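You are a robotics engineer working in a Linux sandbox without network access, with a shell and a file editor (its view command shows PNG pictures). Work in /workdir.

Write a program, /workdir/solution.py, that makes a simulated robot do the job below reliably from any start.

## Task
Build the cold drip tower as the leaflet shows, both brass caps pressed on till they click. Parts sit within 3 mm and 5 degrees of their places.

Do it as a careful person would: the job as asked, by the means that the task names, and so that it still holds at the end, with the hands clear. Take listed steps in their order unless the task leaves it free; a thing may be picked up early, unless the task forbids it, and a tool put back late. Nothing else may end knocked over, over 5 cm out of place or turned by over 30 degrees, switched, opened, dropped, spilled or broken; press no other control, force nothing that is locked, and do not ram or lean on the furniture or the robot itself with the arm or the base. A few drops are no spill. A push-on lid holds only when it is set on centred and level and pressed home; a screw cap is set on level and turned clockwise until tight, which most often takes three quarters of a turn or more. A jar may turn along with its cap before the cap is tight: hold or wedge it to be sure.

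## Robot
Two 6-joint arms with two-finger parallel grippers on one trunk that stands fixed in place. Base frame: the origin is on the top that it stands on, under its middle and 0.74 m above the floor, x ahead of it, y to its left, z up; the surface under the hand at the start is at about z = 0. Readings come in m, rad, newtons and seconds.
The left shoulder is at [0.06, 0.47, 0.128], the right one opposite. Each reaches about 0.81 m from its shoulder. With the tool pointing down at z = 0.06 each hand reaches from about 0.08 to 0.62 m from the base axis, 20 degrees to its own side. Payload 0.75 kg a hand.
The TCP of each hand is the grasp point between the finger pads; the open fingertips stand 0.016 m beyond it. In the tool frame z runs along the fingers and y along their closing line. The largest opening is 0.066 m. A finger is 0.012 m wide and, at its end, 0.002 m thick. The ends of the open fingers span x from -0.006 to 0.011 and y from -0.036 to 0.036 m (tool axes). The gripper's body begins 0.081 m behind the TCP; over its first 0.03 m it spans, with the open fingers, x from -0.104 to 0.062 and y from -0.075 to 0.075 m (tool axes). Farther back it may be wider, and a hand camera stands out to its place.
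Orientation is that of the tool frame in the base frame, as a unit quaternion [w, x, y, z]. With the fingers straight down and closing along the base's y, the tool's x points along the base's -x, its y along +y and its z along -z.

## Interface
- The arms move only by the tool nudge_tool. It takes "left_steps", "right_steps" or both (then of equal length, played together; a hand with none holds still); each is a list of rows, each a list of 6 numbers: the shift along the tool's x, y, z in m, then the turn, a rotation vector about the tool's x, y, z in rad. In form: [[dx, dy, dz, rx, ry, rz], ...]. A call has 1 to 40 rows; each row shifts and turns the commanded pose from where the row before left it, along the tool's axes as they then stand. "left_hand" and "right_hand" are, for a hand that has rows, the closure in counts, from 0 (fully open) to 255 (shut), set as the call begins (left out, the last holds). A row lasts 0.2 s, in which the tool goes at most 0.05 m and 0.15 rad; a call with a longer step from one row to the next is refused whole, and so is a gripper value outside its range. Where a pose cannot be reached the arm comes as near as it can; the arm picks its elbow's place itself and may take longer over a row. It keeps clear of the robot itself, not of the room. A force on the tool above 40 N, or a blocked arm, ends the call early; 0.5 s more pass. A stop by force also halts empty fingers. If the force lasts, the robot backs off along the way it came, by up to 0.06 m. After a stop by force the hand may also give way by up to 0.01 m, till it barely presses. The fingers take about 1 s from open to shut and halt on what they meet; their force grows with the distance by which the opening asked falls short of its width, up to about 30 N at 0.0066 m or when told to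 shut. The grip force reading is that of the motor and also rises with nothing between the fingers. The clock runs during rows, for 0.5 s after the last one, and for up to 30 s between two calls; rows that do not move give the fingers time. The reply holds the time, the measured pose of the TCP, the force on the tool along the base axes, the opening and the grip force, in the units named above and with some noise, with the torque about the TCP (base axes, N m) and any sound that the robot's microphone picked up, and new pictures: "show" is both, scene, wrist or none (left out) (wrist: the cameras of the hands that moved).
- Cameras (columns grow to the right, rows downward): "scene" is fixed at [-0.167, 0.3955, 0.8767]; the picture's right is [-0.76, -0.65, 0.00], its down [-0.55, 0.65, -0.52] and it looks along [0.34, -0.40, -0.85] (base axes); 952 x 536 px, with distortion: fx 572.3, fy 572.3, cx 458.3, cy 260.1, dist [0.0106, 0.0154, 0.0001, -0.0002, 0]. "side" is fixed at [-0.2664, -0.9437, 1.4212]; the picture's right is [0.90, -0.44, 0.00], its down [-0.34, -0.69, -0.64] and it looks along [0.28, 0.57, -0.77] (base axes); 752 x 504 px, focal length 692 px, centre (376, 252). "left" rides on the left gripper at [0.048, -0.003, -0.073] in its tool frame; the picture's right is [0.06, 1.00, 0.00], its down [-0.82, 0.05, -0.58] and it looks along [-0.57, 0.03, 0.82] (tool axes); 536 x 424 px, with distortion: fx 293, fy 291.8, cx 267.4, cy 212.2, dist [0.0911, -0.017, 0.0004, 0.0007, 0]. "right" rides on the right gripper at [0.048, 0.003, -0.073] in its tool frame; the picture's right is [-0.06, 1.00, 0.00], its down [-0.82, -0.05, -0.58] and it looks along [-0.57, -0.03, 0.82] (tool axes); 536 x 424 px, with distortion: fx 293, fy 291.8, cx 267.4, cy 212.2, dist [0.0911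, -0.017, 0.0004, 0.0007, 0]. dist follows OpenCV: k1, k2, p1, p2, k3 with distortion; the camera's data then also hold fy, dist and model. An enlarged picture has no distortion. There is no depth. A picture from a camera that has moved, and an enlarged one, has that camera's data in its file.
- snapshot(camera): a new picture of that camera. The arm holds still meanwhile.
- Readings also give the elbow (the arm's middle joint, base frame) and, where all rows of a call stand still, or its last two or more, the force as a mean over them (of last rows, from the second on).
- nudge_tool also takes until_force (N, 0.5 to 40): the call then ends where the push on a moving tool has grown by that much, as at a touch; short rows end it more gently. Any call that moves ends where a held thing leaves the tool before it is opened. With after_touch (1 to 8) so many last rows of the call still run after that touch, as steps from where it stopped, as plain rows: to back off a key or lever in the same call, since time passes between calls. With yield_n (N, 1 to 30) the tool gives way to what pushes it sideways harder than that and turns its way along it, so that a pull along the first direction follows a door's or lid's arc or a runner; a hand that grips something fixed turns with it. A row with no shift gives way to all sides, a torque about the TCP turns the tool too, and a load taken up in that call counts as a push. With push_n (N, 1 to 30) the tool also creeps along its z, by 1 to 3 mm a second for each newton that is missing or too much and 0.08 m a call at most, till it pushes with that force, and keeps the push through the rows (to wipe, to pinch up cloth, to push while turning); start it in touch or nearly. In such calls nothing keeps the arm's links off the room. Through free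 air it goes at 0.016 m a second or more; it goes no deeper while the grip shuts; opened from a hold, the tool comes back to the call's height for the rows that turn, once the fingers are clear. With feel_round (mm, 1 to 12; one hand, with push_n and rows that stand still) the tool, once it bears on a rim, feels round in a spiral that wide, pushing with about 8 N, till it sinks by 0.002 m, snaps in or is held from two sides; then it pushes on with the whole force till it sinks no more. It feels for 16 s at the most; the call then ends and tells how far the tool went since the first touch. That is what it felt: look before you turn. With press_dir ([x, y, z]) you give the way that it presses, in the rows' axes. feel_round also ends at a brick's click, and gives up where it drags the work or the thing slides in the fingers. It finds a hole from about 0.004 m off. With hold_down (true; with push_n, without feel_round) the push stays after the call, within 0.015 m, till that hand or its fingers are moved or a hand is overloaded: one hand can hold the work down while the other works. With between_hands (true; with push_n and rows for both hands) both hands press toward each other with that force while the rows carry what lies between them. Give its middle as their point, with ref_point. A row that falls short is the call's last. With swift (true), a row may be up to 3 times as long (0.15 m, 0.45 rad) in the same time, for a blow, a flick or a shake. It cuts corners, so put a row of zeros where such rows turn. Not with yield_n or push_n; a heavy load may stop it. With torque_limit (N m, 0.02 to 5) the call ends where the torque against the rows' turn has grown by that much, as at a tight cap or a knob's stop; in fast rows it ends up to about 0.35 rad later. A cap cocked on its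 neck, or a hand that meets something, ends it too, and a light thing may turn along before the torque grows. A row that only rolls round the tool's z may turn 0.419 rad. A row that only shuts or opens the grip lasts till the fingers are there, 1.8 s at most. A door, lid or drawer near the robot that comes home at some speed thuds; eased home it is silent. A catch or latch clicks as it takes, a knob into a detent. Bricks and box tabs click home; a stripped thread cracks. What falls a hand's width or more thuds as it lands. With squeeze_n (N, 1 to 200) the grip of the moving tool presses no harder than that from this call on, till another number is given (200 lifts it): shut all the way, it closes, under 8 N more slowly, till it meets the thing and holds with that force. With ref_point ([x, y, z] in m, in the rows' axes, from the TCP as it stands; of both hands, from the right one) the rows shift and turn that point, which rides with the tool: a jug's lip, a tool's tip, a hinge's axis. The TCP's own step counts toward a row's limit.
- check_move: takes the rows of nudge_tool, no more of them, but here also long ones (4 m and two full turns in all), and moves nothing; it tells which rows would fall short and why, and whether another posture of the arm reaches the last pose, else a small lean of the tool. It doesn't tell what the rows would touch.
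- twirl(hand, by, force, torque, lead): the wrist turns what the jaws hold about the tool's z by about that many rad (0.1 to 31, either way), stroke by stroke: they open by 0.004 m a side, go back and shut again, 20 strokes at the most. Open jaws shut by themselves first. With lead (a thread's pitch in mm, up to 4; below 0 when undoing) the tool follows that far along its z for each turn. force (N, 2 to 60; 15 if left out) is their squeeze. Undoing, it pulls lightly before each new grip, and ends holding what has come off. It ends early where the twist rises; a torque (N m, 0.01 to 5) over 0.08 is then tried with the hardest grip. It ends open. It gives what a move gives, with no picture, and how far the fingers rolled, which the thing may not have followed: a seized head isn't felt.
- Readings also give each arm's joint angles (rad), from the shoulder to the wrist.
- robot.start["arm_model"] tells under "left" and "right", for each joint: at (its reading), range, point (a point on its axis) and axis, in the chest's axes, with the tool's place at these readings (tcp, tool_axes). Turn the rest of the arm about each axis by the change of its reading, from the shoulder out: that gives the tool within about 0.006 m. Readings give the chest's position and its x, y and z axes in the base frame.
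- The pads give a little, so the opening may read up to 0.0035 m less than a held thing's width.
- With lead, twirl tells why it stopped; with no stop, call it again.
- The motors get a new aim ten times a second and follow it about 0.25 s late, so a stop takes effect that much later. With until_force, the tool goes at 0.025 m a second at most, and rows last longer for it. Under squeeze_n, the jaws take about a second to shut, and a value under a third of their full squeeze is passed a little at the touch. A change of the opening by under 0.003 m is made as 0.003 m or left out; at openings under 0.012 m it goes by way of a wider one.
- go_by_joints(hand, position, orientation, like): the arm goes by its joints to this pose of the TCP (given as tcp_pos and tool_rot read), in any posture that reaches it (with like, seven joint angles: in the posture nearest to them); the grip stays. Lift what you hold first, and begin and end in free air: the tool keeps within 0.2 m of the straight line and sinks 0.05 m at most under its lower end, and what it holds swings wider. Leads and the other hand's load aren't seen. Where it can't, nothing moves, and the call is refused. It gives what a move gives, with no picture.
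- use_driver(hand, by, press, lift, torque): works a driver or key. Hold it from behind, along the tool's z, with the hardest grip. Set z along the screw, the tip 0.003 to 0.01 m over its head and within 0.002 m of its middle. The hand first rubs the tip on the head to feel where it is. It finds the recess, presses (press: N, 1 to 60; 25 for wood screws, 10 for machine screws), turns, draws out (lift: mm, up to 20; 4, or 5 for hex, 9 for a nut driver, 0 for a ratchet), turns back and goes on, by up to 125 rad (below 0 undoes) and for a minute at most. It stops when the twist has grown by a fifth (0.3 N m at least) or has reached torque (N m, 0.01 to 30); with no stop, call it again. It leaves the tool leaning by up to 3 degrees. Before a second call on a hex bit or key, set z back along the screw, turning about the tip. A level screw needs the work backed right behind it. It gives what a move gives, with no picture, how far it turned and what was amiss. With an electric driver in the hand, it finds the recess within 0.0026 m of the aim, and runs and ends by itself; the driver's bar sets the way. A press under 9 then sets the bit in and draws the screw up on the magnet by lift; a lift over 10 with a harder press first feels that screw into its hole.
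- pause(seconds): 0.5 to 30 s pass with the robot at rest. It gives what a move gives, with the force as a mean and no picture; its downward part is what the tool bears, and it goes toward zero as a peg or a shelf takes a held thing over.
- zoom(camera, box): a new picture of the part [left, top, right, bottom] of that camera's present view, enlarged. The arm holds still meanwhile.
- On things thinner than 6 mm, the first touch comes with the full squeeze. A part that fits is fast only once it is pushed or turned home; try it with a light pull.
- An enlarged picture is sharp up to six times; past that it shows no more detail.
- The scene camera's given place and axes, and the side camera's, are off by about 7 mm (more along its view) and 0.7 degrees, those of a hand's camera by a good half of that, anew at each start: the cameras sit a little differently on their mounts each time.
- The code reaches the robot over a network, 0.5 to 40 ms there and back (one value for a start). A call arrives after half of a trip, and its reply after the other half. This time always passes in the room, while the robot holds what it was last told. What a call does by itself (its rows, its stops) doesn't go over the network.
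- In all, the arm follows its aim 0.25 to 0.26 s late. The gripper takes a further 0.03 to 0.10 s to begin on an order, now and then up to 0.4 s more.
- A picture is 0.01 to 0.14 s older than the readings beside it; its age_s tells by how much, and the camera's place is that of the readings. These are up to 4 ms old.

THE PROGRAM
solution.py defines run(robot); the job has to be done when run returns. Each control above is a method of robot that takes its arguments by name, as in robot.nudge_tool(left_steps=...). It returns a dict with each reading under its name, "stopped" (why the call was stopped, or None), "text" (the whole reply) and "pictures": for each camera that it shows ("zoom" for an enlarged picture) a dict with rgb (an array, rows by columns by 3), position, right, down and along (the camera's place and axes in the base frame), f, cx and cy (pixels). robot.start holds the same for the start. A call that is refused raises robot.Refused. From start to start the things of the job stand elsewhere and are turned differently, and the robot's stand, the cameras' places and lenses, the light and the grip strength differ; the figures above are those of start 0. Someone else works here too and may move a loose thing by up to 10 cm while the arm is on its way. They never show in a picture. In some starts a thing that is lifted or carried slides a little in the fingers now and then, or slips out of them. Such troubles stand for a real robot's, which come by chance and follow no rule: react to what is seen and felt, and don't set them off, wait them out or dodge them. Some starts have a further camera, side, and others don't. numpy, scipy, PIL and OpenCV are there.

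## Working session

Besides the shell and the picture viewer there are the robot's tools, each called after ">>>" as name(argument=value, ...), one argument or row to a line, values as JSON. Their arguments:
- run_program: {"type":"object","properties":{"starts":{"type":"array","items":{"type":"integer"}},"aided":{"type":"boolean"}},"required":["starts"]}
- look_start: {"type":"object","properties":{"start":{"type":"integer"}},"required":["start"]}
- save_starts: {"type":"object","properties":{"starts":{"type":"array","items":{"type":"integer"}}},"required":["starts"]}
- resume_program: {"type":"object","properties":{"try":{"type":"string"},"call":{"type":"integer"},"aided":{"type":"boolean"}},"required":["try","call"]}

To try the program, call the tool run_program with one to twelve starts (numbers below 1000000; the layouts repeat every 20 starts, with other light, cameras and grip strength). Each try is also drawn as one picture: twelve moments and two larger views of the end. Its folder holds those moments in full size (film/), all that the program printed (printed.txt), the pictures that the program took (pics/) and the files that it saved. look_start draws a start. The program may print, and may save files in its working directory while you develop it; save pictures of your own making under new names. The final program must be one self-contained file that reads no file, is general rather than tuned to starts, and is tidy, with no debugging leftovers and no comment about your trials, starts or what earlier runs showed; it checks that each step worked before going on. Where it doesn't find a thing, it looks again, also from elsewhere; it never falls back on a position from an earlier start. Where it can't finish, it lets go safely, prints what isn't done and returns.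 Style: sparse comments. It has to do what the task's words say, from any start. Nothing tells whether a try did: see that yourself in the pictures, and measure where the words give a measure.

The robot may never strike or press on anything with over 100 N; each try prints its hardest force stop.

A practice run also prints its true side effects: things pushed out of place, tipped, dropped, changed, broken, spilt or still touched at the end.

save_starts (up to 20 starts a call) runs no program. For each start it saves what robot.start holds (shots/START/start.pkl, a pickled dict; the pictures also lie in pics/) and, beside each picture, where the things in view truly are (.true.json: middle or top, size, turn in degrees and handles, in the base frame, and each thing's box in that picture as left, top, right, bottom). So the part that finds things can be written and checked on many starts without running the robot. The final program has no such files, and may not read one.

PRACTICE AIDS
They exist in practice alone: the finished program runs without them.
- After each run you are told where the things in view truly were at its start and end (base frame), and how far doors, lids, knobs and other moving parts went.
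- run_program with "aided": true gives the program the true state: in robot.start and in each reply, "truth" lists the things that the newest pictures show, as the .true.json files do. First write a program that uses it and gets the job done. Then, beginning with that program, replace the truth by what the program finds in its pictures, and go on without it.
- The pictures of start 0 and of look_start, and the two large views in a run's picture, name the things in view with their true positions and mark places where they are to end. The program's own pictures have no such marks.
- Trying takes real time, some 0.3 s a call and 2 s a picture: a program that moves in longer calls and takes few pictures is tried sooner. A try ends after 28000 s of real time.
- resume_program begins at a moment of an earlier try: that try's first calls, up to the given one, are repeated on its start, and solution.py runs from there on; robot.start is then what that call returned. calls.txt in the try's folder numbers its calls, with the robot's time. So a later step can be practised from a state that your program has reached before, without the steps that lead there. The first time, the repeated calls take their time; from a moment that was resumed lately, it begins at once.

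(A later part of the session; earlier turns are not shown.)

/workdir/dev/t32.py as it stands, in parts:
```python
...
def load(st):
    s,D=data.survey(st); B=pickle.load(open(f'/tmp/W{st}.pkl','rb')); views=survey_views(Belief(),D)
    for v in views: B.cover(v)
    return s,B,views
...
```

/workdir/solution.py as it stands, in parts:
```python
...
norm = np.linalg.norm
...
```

View /workdir/runs/051_start161/film.png

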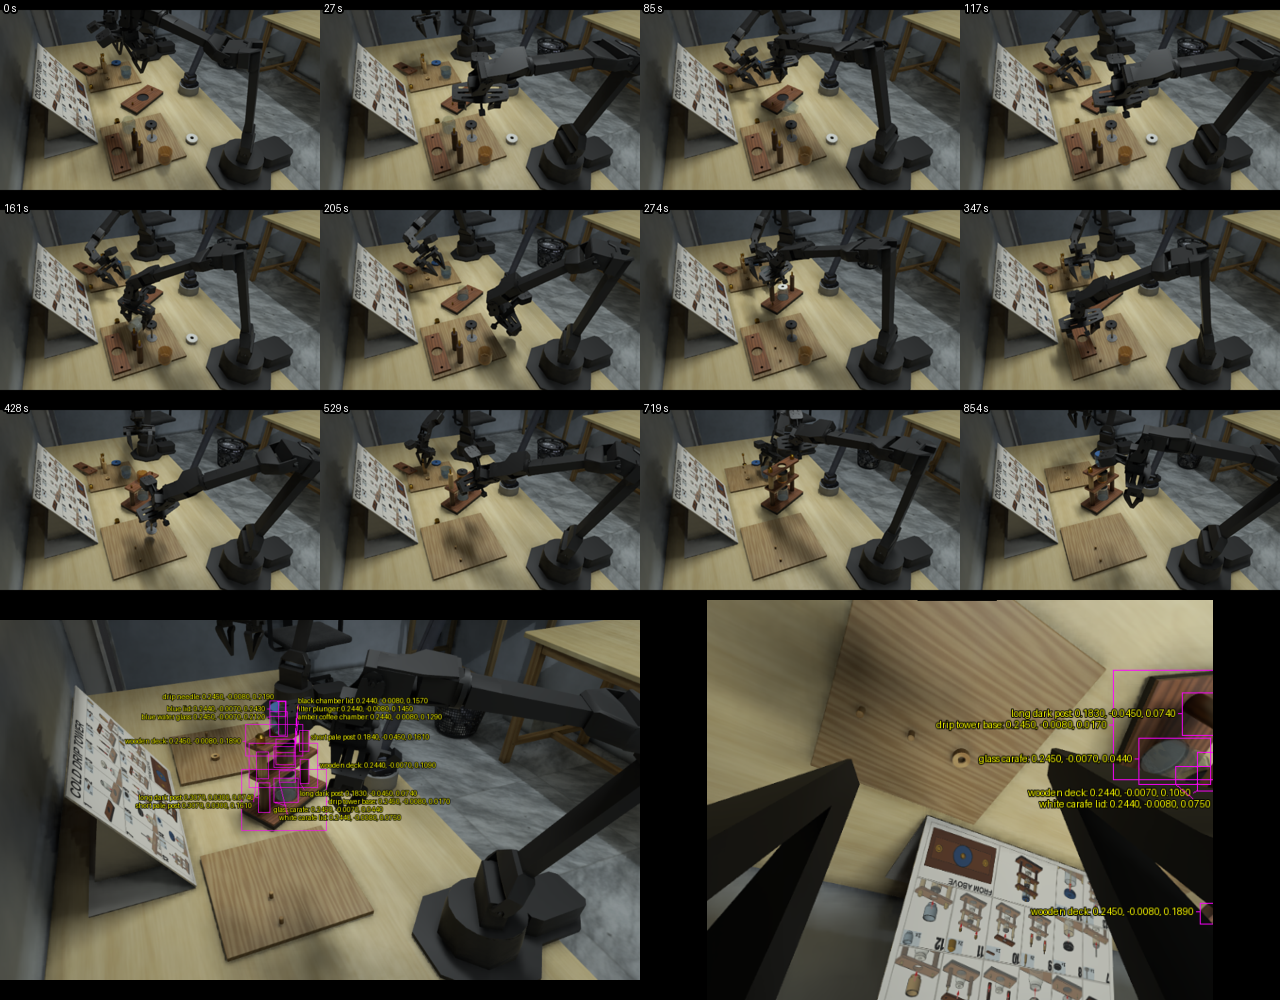

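View /workdir/runs/051_start156/film.png

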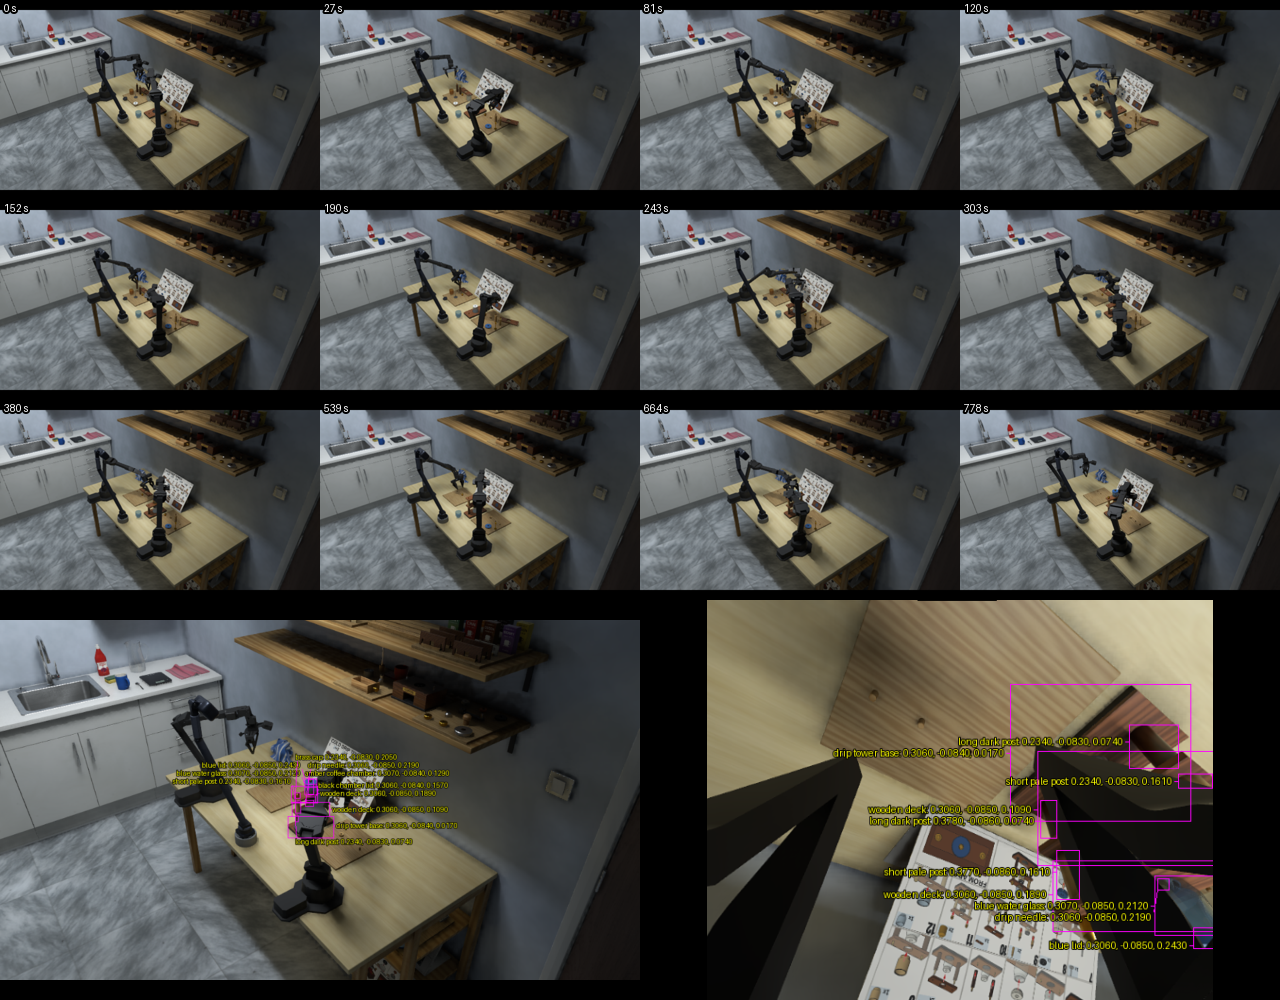

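```bash
cd /workdir; sed -n '1735,1958p' solution.py; ls runs/051_start156/pics | tail -24; ls runs/051_start156/film
```

```text
        T, side = self.tcp(hand), SIDE[hand]
        inward = (shoulder(side) - T[:3, 3]) * [1, 1, 0]
        for share, drift in itertools.product((1, 0.5), (0, 0.5, 1.5)):
            goal = shifted(T, share * height * (UP + drift * inward))
            if np.isfinite(strain(self.solve(hand, goal))):
                return self.glide(hand, goal)

    def recover(self, hand):
        """Puts back what the hand holds and lifts it clear."""
        arm = self.arms[hand]
        for attempt in range(5):
            with contextlib.suppress(Trouble):
                if arm.load:
                    self.grip(hand, 0)
                if arm.load and self.holds(hand, arm.load) and attempt < 3:
                    self.rise(hand, 70 * MM)
                    self.set_down(hand, self.refuges(arm.load))
                elif arm.load:
                    self.lose(arm.load)
                    arm.load = None
                if arm.opening > 1.5 * MM:
                    self.grip(hand, max(arm.opening, 30 * MM))
                return self.rise(hand, max(0.15 - self.tcp(hand)[2, 3], 40 * MM))


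# The job

# Kind, distance from the middle, height of the seat, what centres it, and the heights over the seat at which it enters
STEPS = [
    ('carafe', 0, 14, 'base', [6]),
    ('white lid', 0, 68, 'carafe', [6]),
    ('dark post', 72, 20, 'base', [13]),
    ('deck', 0, 104, 'dark post', [23]),
    ('chamber', 0, 102, 'deck', [12]),
    ('plunger', 0, 118, 'chamber', [38]),
    ('black lid', 0, 150, 'chamber', [22, 6]),
    ('pale post', 72, 114, 'dark post', [13]),
    ('deck', 0, 184, 'pale post', [23]),
    ('cap', 72, 194, 'pale post', [13]),
    ('glass', 0, 182, 'deck', [12]),
    ('needle', 0, 178, 'glass', [64, 8]),
    ('blue lid', 0, 236, 'glass', [24, 6]),
]


class Slot:
    """A place in the tower."""

    def __init__(self, kind, x, z, carriers, gates):
        self.kind, self.carriers, self.gates = kind, carriers, np.array(gates) * MM
        self.spot, self.thing = np.array([x, 0, z]) * MM, None


class Job(Hands):
    def lay_out(self):
        """The slots in the leaflet's order; of a pair, the one farther from the parts comes first."""
        slots, base = [], self.where(self.base)
        for kind, x, z, carrier, gates in STEPS:
            near = shoulder(-np.sign(sum(self.where(t)[1, 3] for t in self.things if t.kind == kind)))
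            far = 1 if base[:3, 0] @ (base[:3, 3] - near) > 0 else -1
            for side in (far, -far)[:1 + bool(x)]:
                under = [s for s in slots if s.kind == carrier and s.spot[0] * side * x >= 0]
                slots.append(Slot(kind, side * x, z, under[-1 - (kind == 'deck'):], gates))
        return slots

    def seat(self, slot):
        """Where the slot's part belongs, as the parts under it stand."""
        base = self.where(self.base)
        tops = np.array([apply(inv(base) @ self.where(s.thing), UP * s.thing.shape.height) for s in slot.carriers])
        spot, yaw = slot.spot.copy(), 0
        if slot.carriers:
            spot[:2] = tops[:, :2].mean(0)
        if len(slot.carriers) == 2:
            yaw = np.arctan((tops[0, 1] - tops[1, 1]) / (tops[0, 0] - tops[1, 0]))
        return base @ pose(spot, about(2, yaw))

    def choose(self, slot, parts):
        """The part for a slot, the hand and grip, and a stopover if there is no direct way; or None."""
        seat, entry = self.seat(slot), slot.gates[0]
        options = [(*self.grasp(part, self.where(part), seat, entry), None) for part in parts]
        costs = np.array([option[0] for option in options])
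        if slot.kind == 'deck' and len(parts) == 2:
            upper = shifted(seat, UP * 80 * MM)
            costs += [min(self.grasp(part, self.where(part), upper, entry)[0], 20) for part in parts[::-1]]
        if not np.isfinite(costs).any():
            options = [self.stopover(part, seat, entry) for part in parts]
            costs = np.array([option[0] for option in options])
        return (parts[costs.argmin()], *options[costs.argmin()][1:]) if np.isfinite(costs).any() else None

    def carry(self, hand, slot):
        """Brings the held thing over its slot, and the other hand's camera beside it."""
        T, q = self.posture(hand, [self.seat(slot)], slot.gates[0])
        target = self.seat(slot)[:3, 3] + UP * slot.gates[-1]
        bearing = ((T @ mount(SIDE[hand]))[:3, 3] - target)[:2]
        post = self.lookout(other(hand), target, self.bulk(hand, np.r_[q, [self.arms[hand].q]]),
                            lambda bearings: 2.5 * (bearings @ bearing / norm(bearing) + 0.35) ** 2)
        self.travel(other(hand), rest_posture(other(hand)) if post is None else post, OPEN)
        self.travel(hand, q)
        self.watch(hand)
        if not self.stands():
            raise Trouble(ASTRAY)

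    def insert(self, hand, slot):
        cap, self.clicked = slot.kind == 'cap', False
        for above in (14 * MM, 5 * MM):
            self.steer(hand, self.seat(slot), slot.gates[0] + above)
        try:
            for gate, height in zip(slot.gates, list(slot.gates[1:] + 5 * MM) + [3 * MM * cap]):
                self.watch(hand)
                if not self.sink(hand, self.seat(slot), gate, height):
                    raise Trouble('it does not go in')
            if cap:
                self.press(hand, self.seat(slot))
        except Trouble:
            if not (cap and self.clicked):
                raise
        if cap and not self.clicked:
            raise Trouble('it does not click')

    def centre(self, hand, slot):
        """Slides a vessel, which has play in its deck, onto the tower's axis."""
        self.watch(hand)
        place = self.where(self.base) @ pose(slot.spot)
        for _ in range(3):
            if norm(self.offset(hand, place)[:2, 3]) > 0.7 * MM:
                self.steer(hand, place, 0.3 * MM)

    def sits(self, slot, thing):
        E = inv(self.seat(slot)) @ self.where(thing)
        return abs(E[2, 3]) < 2 * MM and norm(E[:2, 3]) < 4 * MM and lean(E) < 3.5

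    def adopt(self, slot, thing):
        """Counts the thing as built in; from now on it goes with the base."""
        base, seat = inv(self.where(self.base)), self.seat(slot)
        if thing.parent is None:
            self.set(thing, base @ self.where(thing), jiggle(thing, 1, 1), self.base)
        T = base @ seat @ pose(R=upright(inv(seat) @ self.where(thing))[:3, :3])
        self.pin_down(thing, T, [0.7, 0.7, 0.2], [0.15, 0.15, 99])
        slot.thing = thing

    def inspect(self, slot, thing):
        for part in self.tower()[1:]:
            self.loosen(part, jiggle(part, [0.3, 0.3, 0.05], 0.1))
        self.look(SIDE, [(thing, jiggle(thing, 2, 3))])
        seen = self.stands() and self.present(thing)
        if slot.kind == 'cap' or (seen and self.sits(slot, thing)):
            return self.adopt(slot, thing)
        if seen:
            self.set(thing, self.where(thing), jiggle(thing, 1, 1))
        else:
            self.lose(thing)
        raise Trouble('it does not sit right')

    def fill(self, slot):
        """One go at building a part in; it may end with the part only brought to a better place."""
        if self.sways:
            return self.straighten()
        if self.stale or not self.loose([slot.kind]):
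            self.rescan(self.hand, [(slot.kind, self.seat(slot))])
        parts = self.loose([slot.kind])
        if not parts:
            raise Trouble('it is not seen')
        for thing in parts:
            if slot.kind == 'cap':
                self.mind_cone(thing)
            elif self.sits(slot, thing):
                return self.adopt(slot, thing)
        way = self.choose(slot, parts)
        if way is None:
            return self.free(parts[0])
        thing, self.hand, G, stopover = way
        self.take(self.hand, thing, G)
        if stopover is not None:
            return self.set_down(self.hand, [stopover])
        self.carry(self.hand, slot)
        self.insert(self.hand, slot)
        if slot.kind in ('chamber', 'glass'):
            self.centre(self.hand, slot)
        self.release(self.hand, self.base)
        self.inspect(slot, thing)

    def build(self):
        """Builds the tower; returns the kinds of the parts that are not in place."""
        self.hand = 'left'
        if not any(self.survey(lower) for lower in (0, 0.02, 0.04)):
            raise Trouble('the base and the parts are not seen')
        self.slots = self.lay_out()
        for slot in self.slots:
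            self.shunned, troubles = [], []
            for _ in range(14):
                try:
                    if slot.thing is None and troubles.count(ASTRAY) < 4:
                        self.fill(slot)
                except Trouble as trouble:
                    print(f'{slot.kind}: {trouble}')
                    troubles.append(str(trouble))
                    self.shunned.append({hand: arm.q for hand, arm in self.arms.items()})
                    self.recover(self.hand)
            if slot.thing is None:
                break
        return self.review()

    def review(self):
        """Looks the tower over and takes the hands away."""
        views = []
        for hand in SIDE:
            with contextlib.suppress(Trouble):
                views += self.circle(hand)
        for hand in SIDE:
            with contextlib.suppress(Trouble):
                self.travel(hand, rest_posture(hand))
        self.seen = self.fit(views, self.things)[1]
        return [slot.kind for slot in self.slots if slot.thing is None or not self.present(slot.thing, least=0.2)]


def run(robot):
    job = Job(robot)
    try:
        undone = job.build()
        print('Not in place: ' + ', '.join(undone) if undone else 'The tower is built and both caps have clicked.')
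    except (Trouble, robot.Refused) as trouble:
        print(f'The tower is not finished: {trouble}')
        with contextlib.suppress(robot.Refused):
            job.recover(job.hand)
515_left.json
515_left.png
516_right.json
516_right.png
521_left.json
521_left.png
522_right.json
522_right.png
527_left.json
527_left.png
528_right.json
528_right.png
531_left.json
531_left.png
533_left.json
533_left.png
535_left.json
535_left.png
538_right.json
538_right.png
540_right.json
540_right.png
542_right.json
542_right.png
00_0s.png
01_27s.png
02_81s.png
03_120s.png
04_152s.png
05_190s.png
06_243s.png
07_303s.png
08_380s.png
09_539s.png
10_664s.png
11_778s.png
```

```bash
cd /workdir; grep -n "clicked" solution.py; python3 - <<'E'
import cv2, json, glob, numpy as np, os
B={149:(.255,-.027,46),150:(.307,-.021,141),152:(.285,.033,-93),153:(.26,.032,-5),154:(.23,-.007,-99),155:(.329,-.068,-10),156:(.306,-.084,179),157:(.304,-.001,-31),158:(.296,0,6),159:(.333,-.022,107),160:(.186,-.062,-9),161:(.245,-.008,-149)}
tiles=[]
for s,(x,y,a) in B.items():
    fs=sorted(glob.glob(f'runs/051_start{s}/pics/*.json'))[-14:]
    for sg in (1,-1):
        p=np.array([x+sg*.072*np.cos(np.radians(a)),y+sg*.072*np.sin(np.radians(a)),.202])
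        c=[]
        for f in fs:
            d=json.load(open(f))
            if 'position' not in d: continue
            v=p-np.array(d['position']); z=v@d['along']
            if z<.03: continue
            u=d['cx']+d['f']*(v@d['right'])/z; w=d['cy']+d['f']*(v@d['down'])/z
            if 70<u<466 and 60<w<270: c.append((np.linalg.norm(v),f,u,w,z))
        c.sort()
        for k in range(2):
            if k<len(c):
                _,f,u,w,z=c[k]; im=cv2.imread(f[:-5]+'.png'); r=int(293*.04/z)
                t=cv2.resize(cv2.getRectSubPix(im,(2*r,2*r),(u,w)),(170,170),interpolation=cv2.INTER_CUBIC)
                t=np.clip(t*1.3,0,255).astype(np.uint8)
            else: t=np.zeros((170,170,3),np.uint8)
            cv2.putText(t,f'{s}{"+-"[sg<0]}',(3,14),0,.5,(0,255,255),1)
            tiles.append(t)
rows=[np.hstack(tiles[i:i+8]) for i in range(0,48,8)]
cv2.imwrite('dev/caps_051.png',np.vstack(rows))
E
```

```text
1189:        self.clicked, self.seen = False, []
1217:            self.clicked |= re.search('heard:.*(snap|click)', self.reply['text']) is not None
1681:            if not self.clicked:
1838:        cap, self.clicked = slot.kind == 'cap', False
1849:            if not (cap and self.clicked):
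1851:        if cap and not self.clicked:
1954:        print('Not in place: ' + ', '.join(undone) if undone else 'The tower is built and both caps have clicked.')
```

View /workdir/dev/caps_051.png

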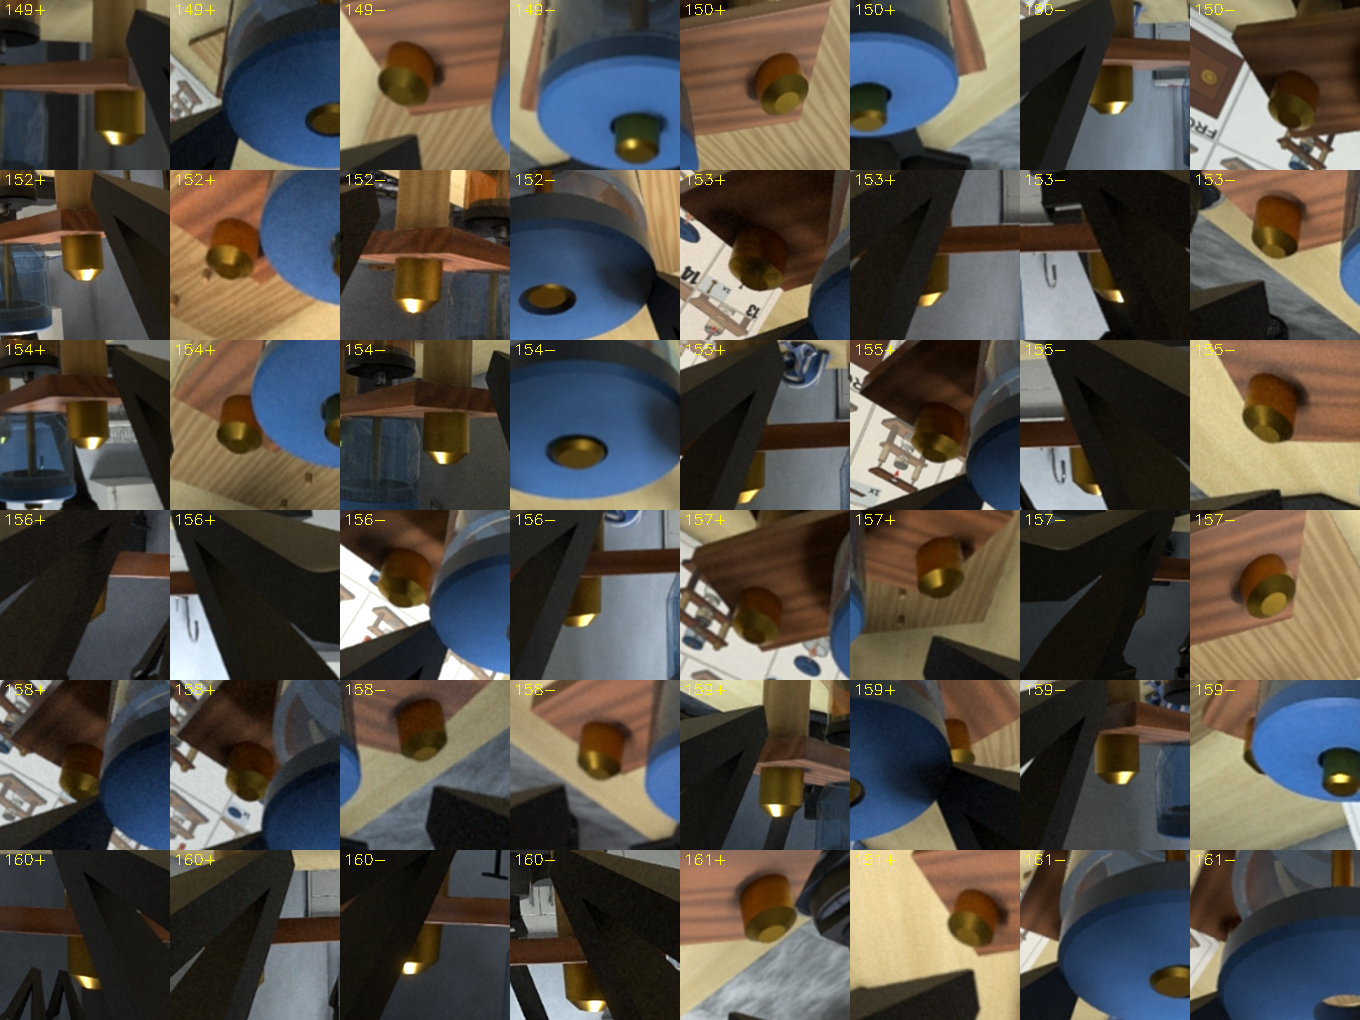

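```bash
cd /workdir; python3 - <<'E'
import cv2, json, glob, numpy as np
p=np.array([.307,.03,.202]); tiles=[]
for f in sorted(glob.glob('runs/051_start161/pics/*.json'))[-30:][::-1]:
    d=json.load(open(f))
    v=p-np.array(d['position']); z=v@d['along']
    if z<.03: continue
    u=d['cx']+d['f']*(v@d['right'])/z; w=d['cy']+d['f']*(v@d['down'])/z
    if 20<u<516 and 20<w<404:
        im=cv2.imread(f[:-5]+'.png'); r=int(293*.04/z)
        t=cv2.resize(cv2.getRectSubPix(im,(2*r,2*r),(u,w)),(200,200),interpolation=cv2.INTER_CUBIC)
        t=np.clip(t*1.3,0,255).astype(np.uint8); cv2.putText(t,f.split('/')[-1][:-5],(3,14),0,.5,(0,255,255),1); tiles.append(t)
tiles=(tiles+[np.zeros((200,200,3),np.uint8)]*18)[:18]
cv2.imwrite('dev/caps_161.png',np.vstack([np.hstack(tiles[i:i+6]) for i in (0,6,12)]))
E
grep -n "#" solution.py | cut -c1-130; grep -n -i "debug\|start [0-9]\|trial\|earlier" solution.py
```

```text
19:# Poses
90:# Arm kinematics; side is -1 for the left arm and 1 for the right
154:# Shapes, given in mm from the middle of the underside
336:# Pictures
340:# Brightness, redness and blueness against the table top: mean and spread
518:# What is known of the arms and the things, as one Gaussian
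694:# Finding the things
857:# Planning
859:# Width, heights of the fingertips on the part, and how far behind the tips it is held, in mm
866:# Further heights, for a part that lies in a tight spot
873:# How a deck turns when it is pushed off its middle
888:        # Fingers that lie flat have to stay off the deck
925:    # Postures of the arms at which this step went wrong before
927:    # Ways in which the top of the tower may have moved, by tipping over on its pins
949:        # The robot stops short of its own stand by itself, so the margin there may shrink when a step is hard
1114:# Moving and looking
1314:# Keeping track of the parts
1318:# What stands on each board to hold the posts and the needle, and where, in mm
1321:# Place, heading and tilt of the left tool; the right one mirrors them
1350:    # Where a part was last before it went missing
1529:# Handling a part
1694:            # Fingers that lie flat would drag along what they rest on
1760:# The job
1762:# Kind, distance from the middle, height of the seat, what centres it, and the heights over the seat at which it enters
```

View /workdir/dev/caps_161.png

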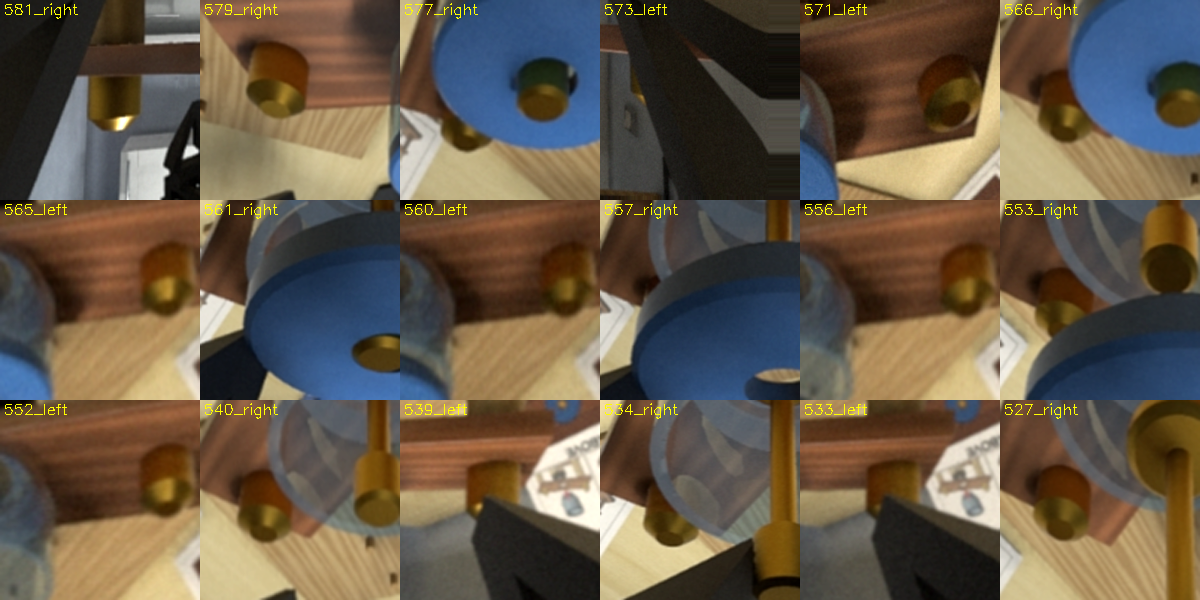

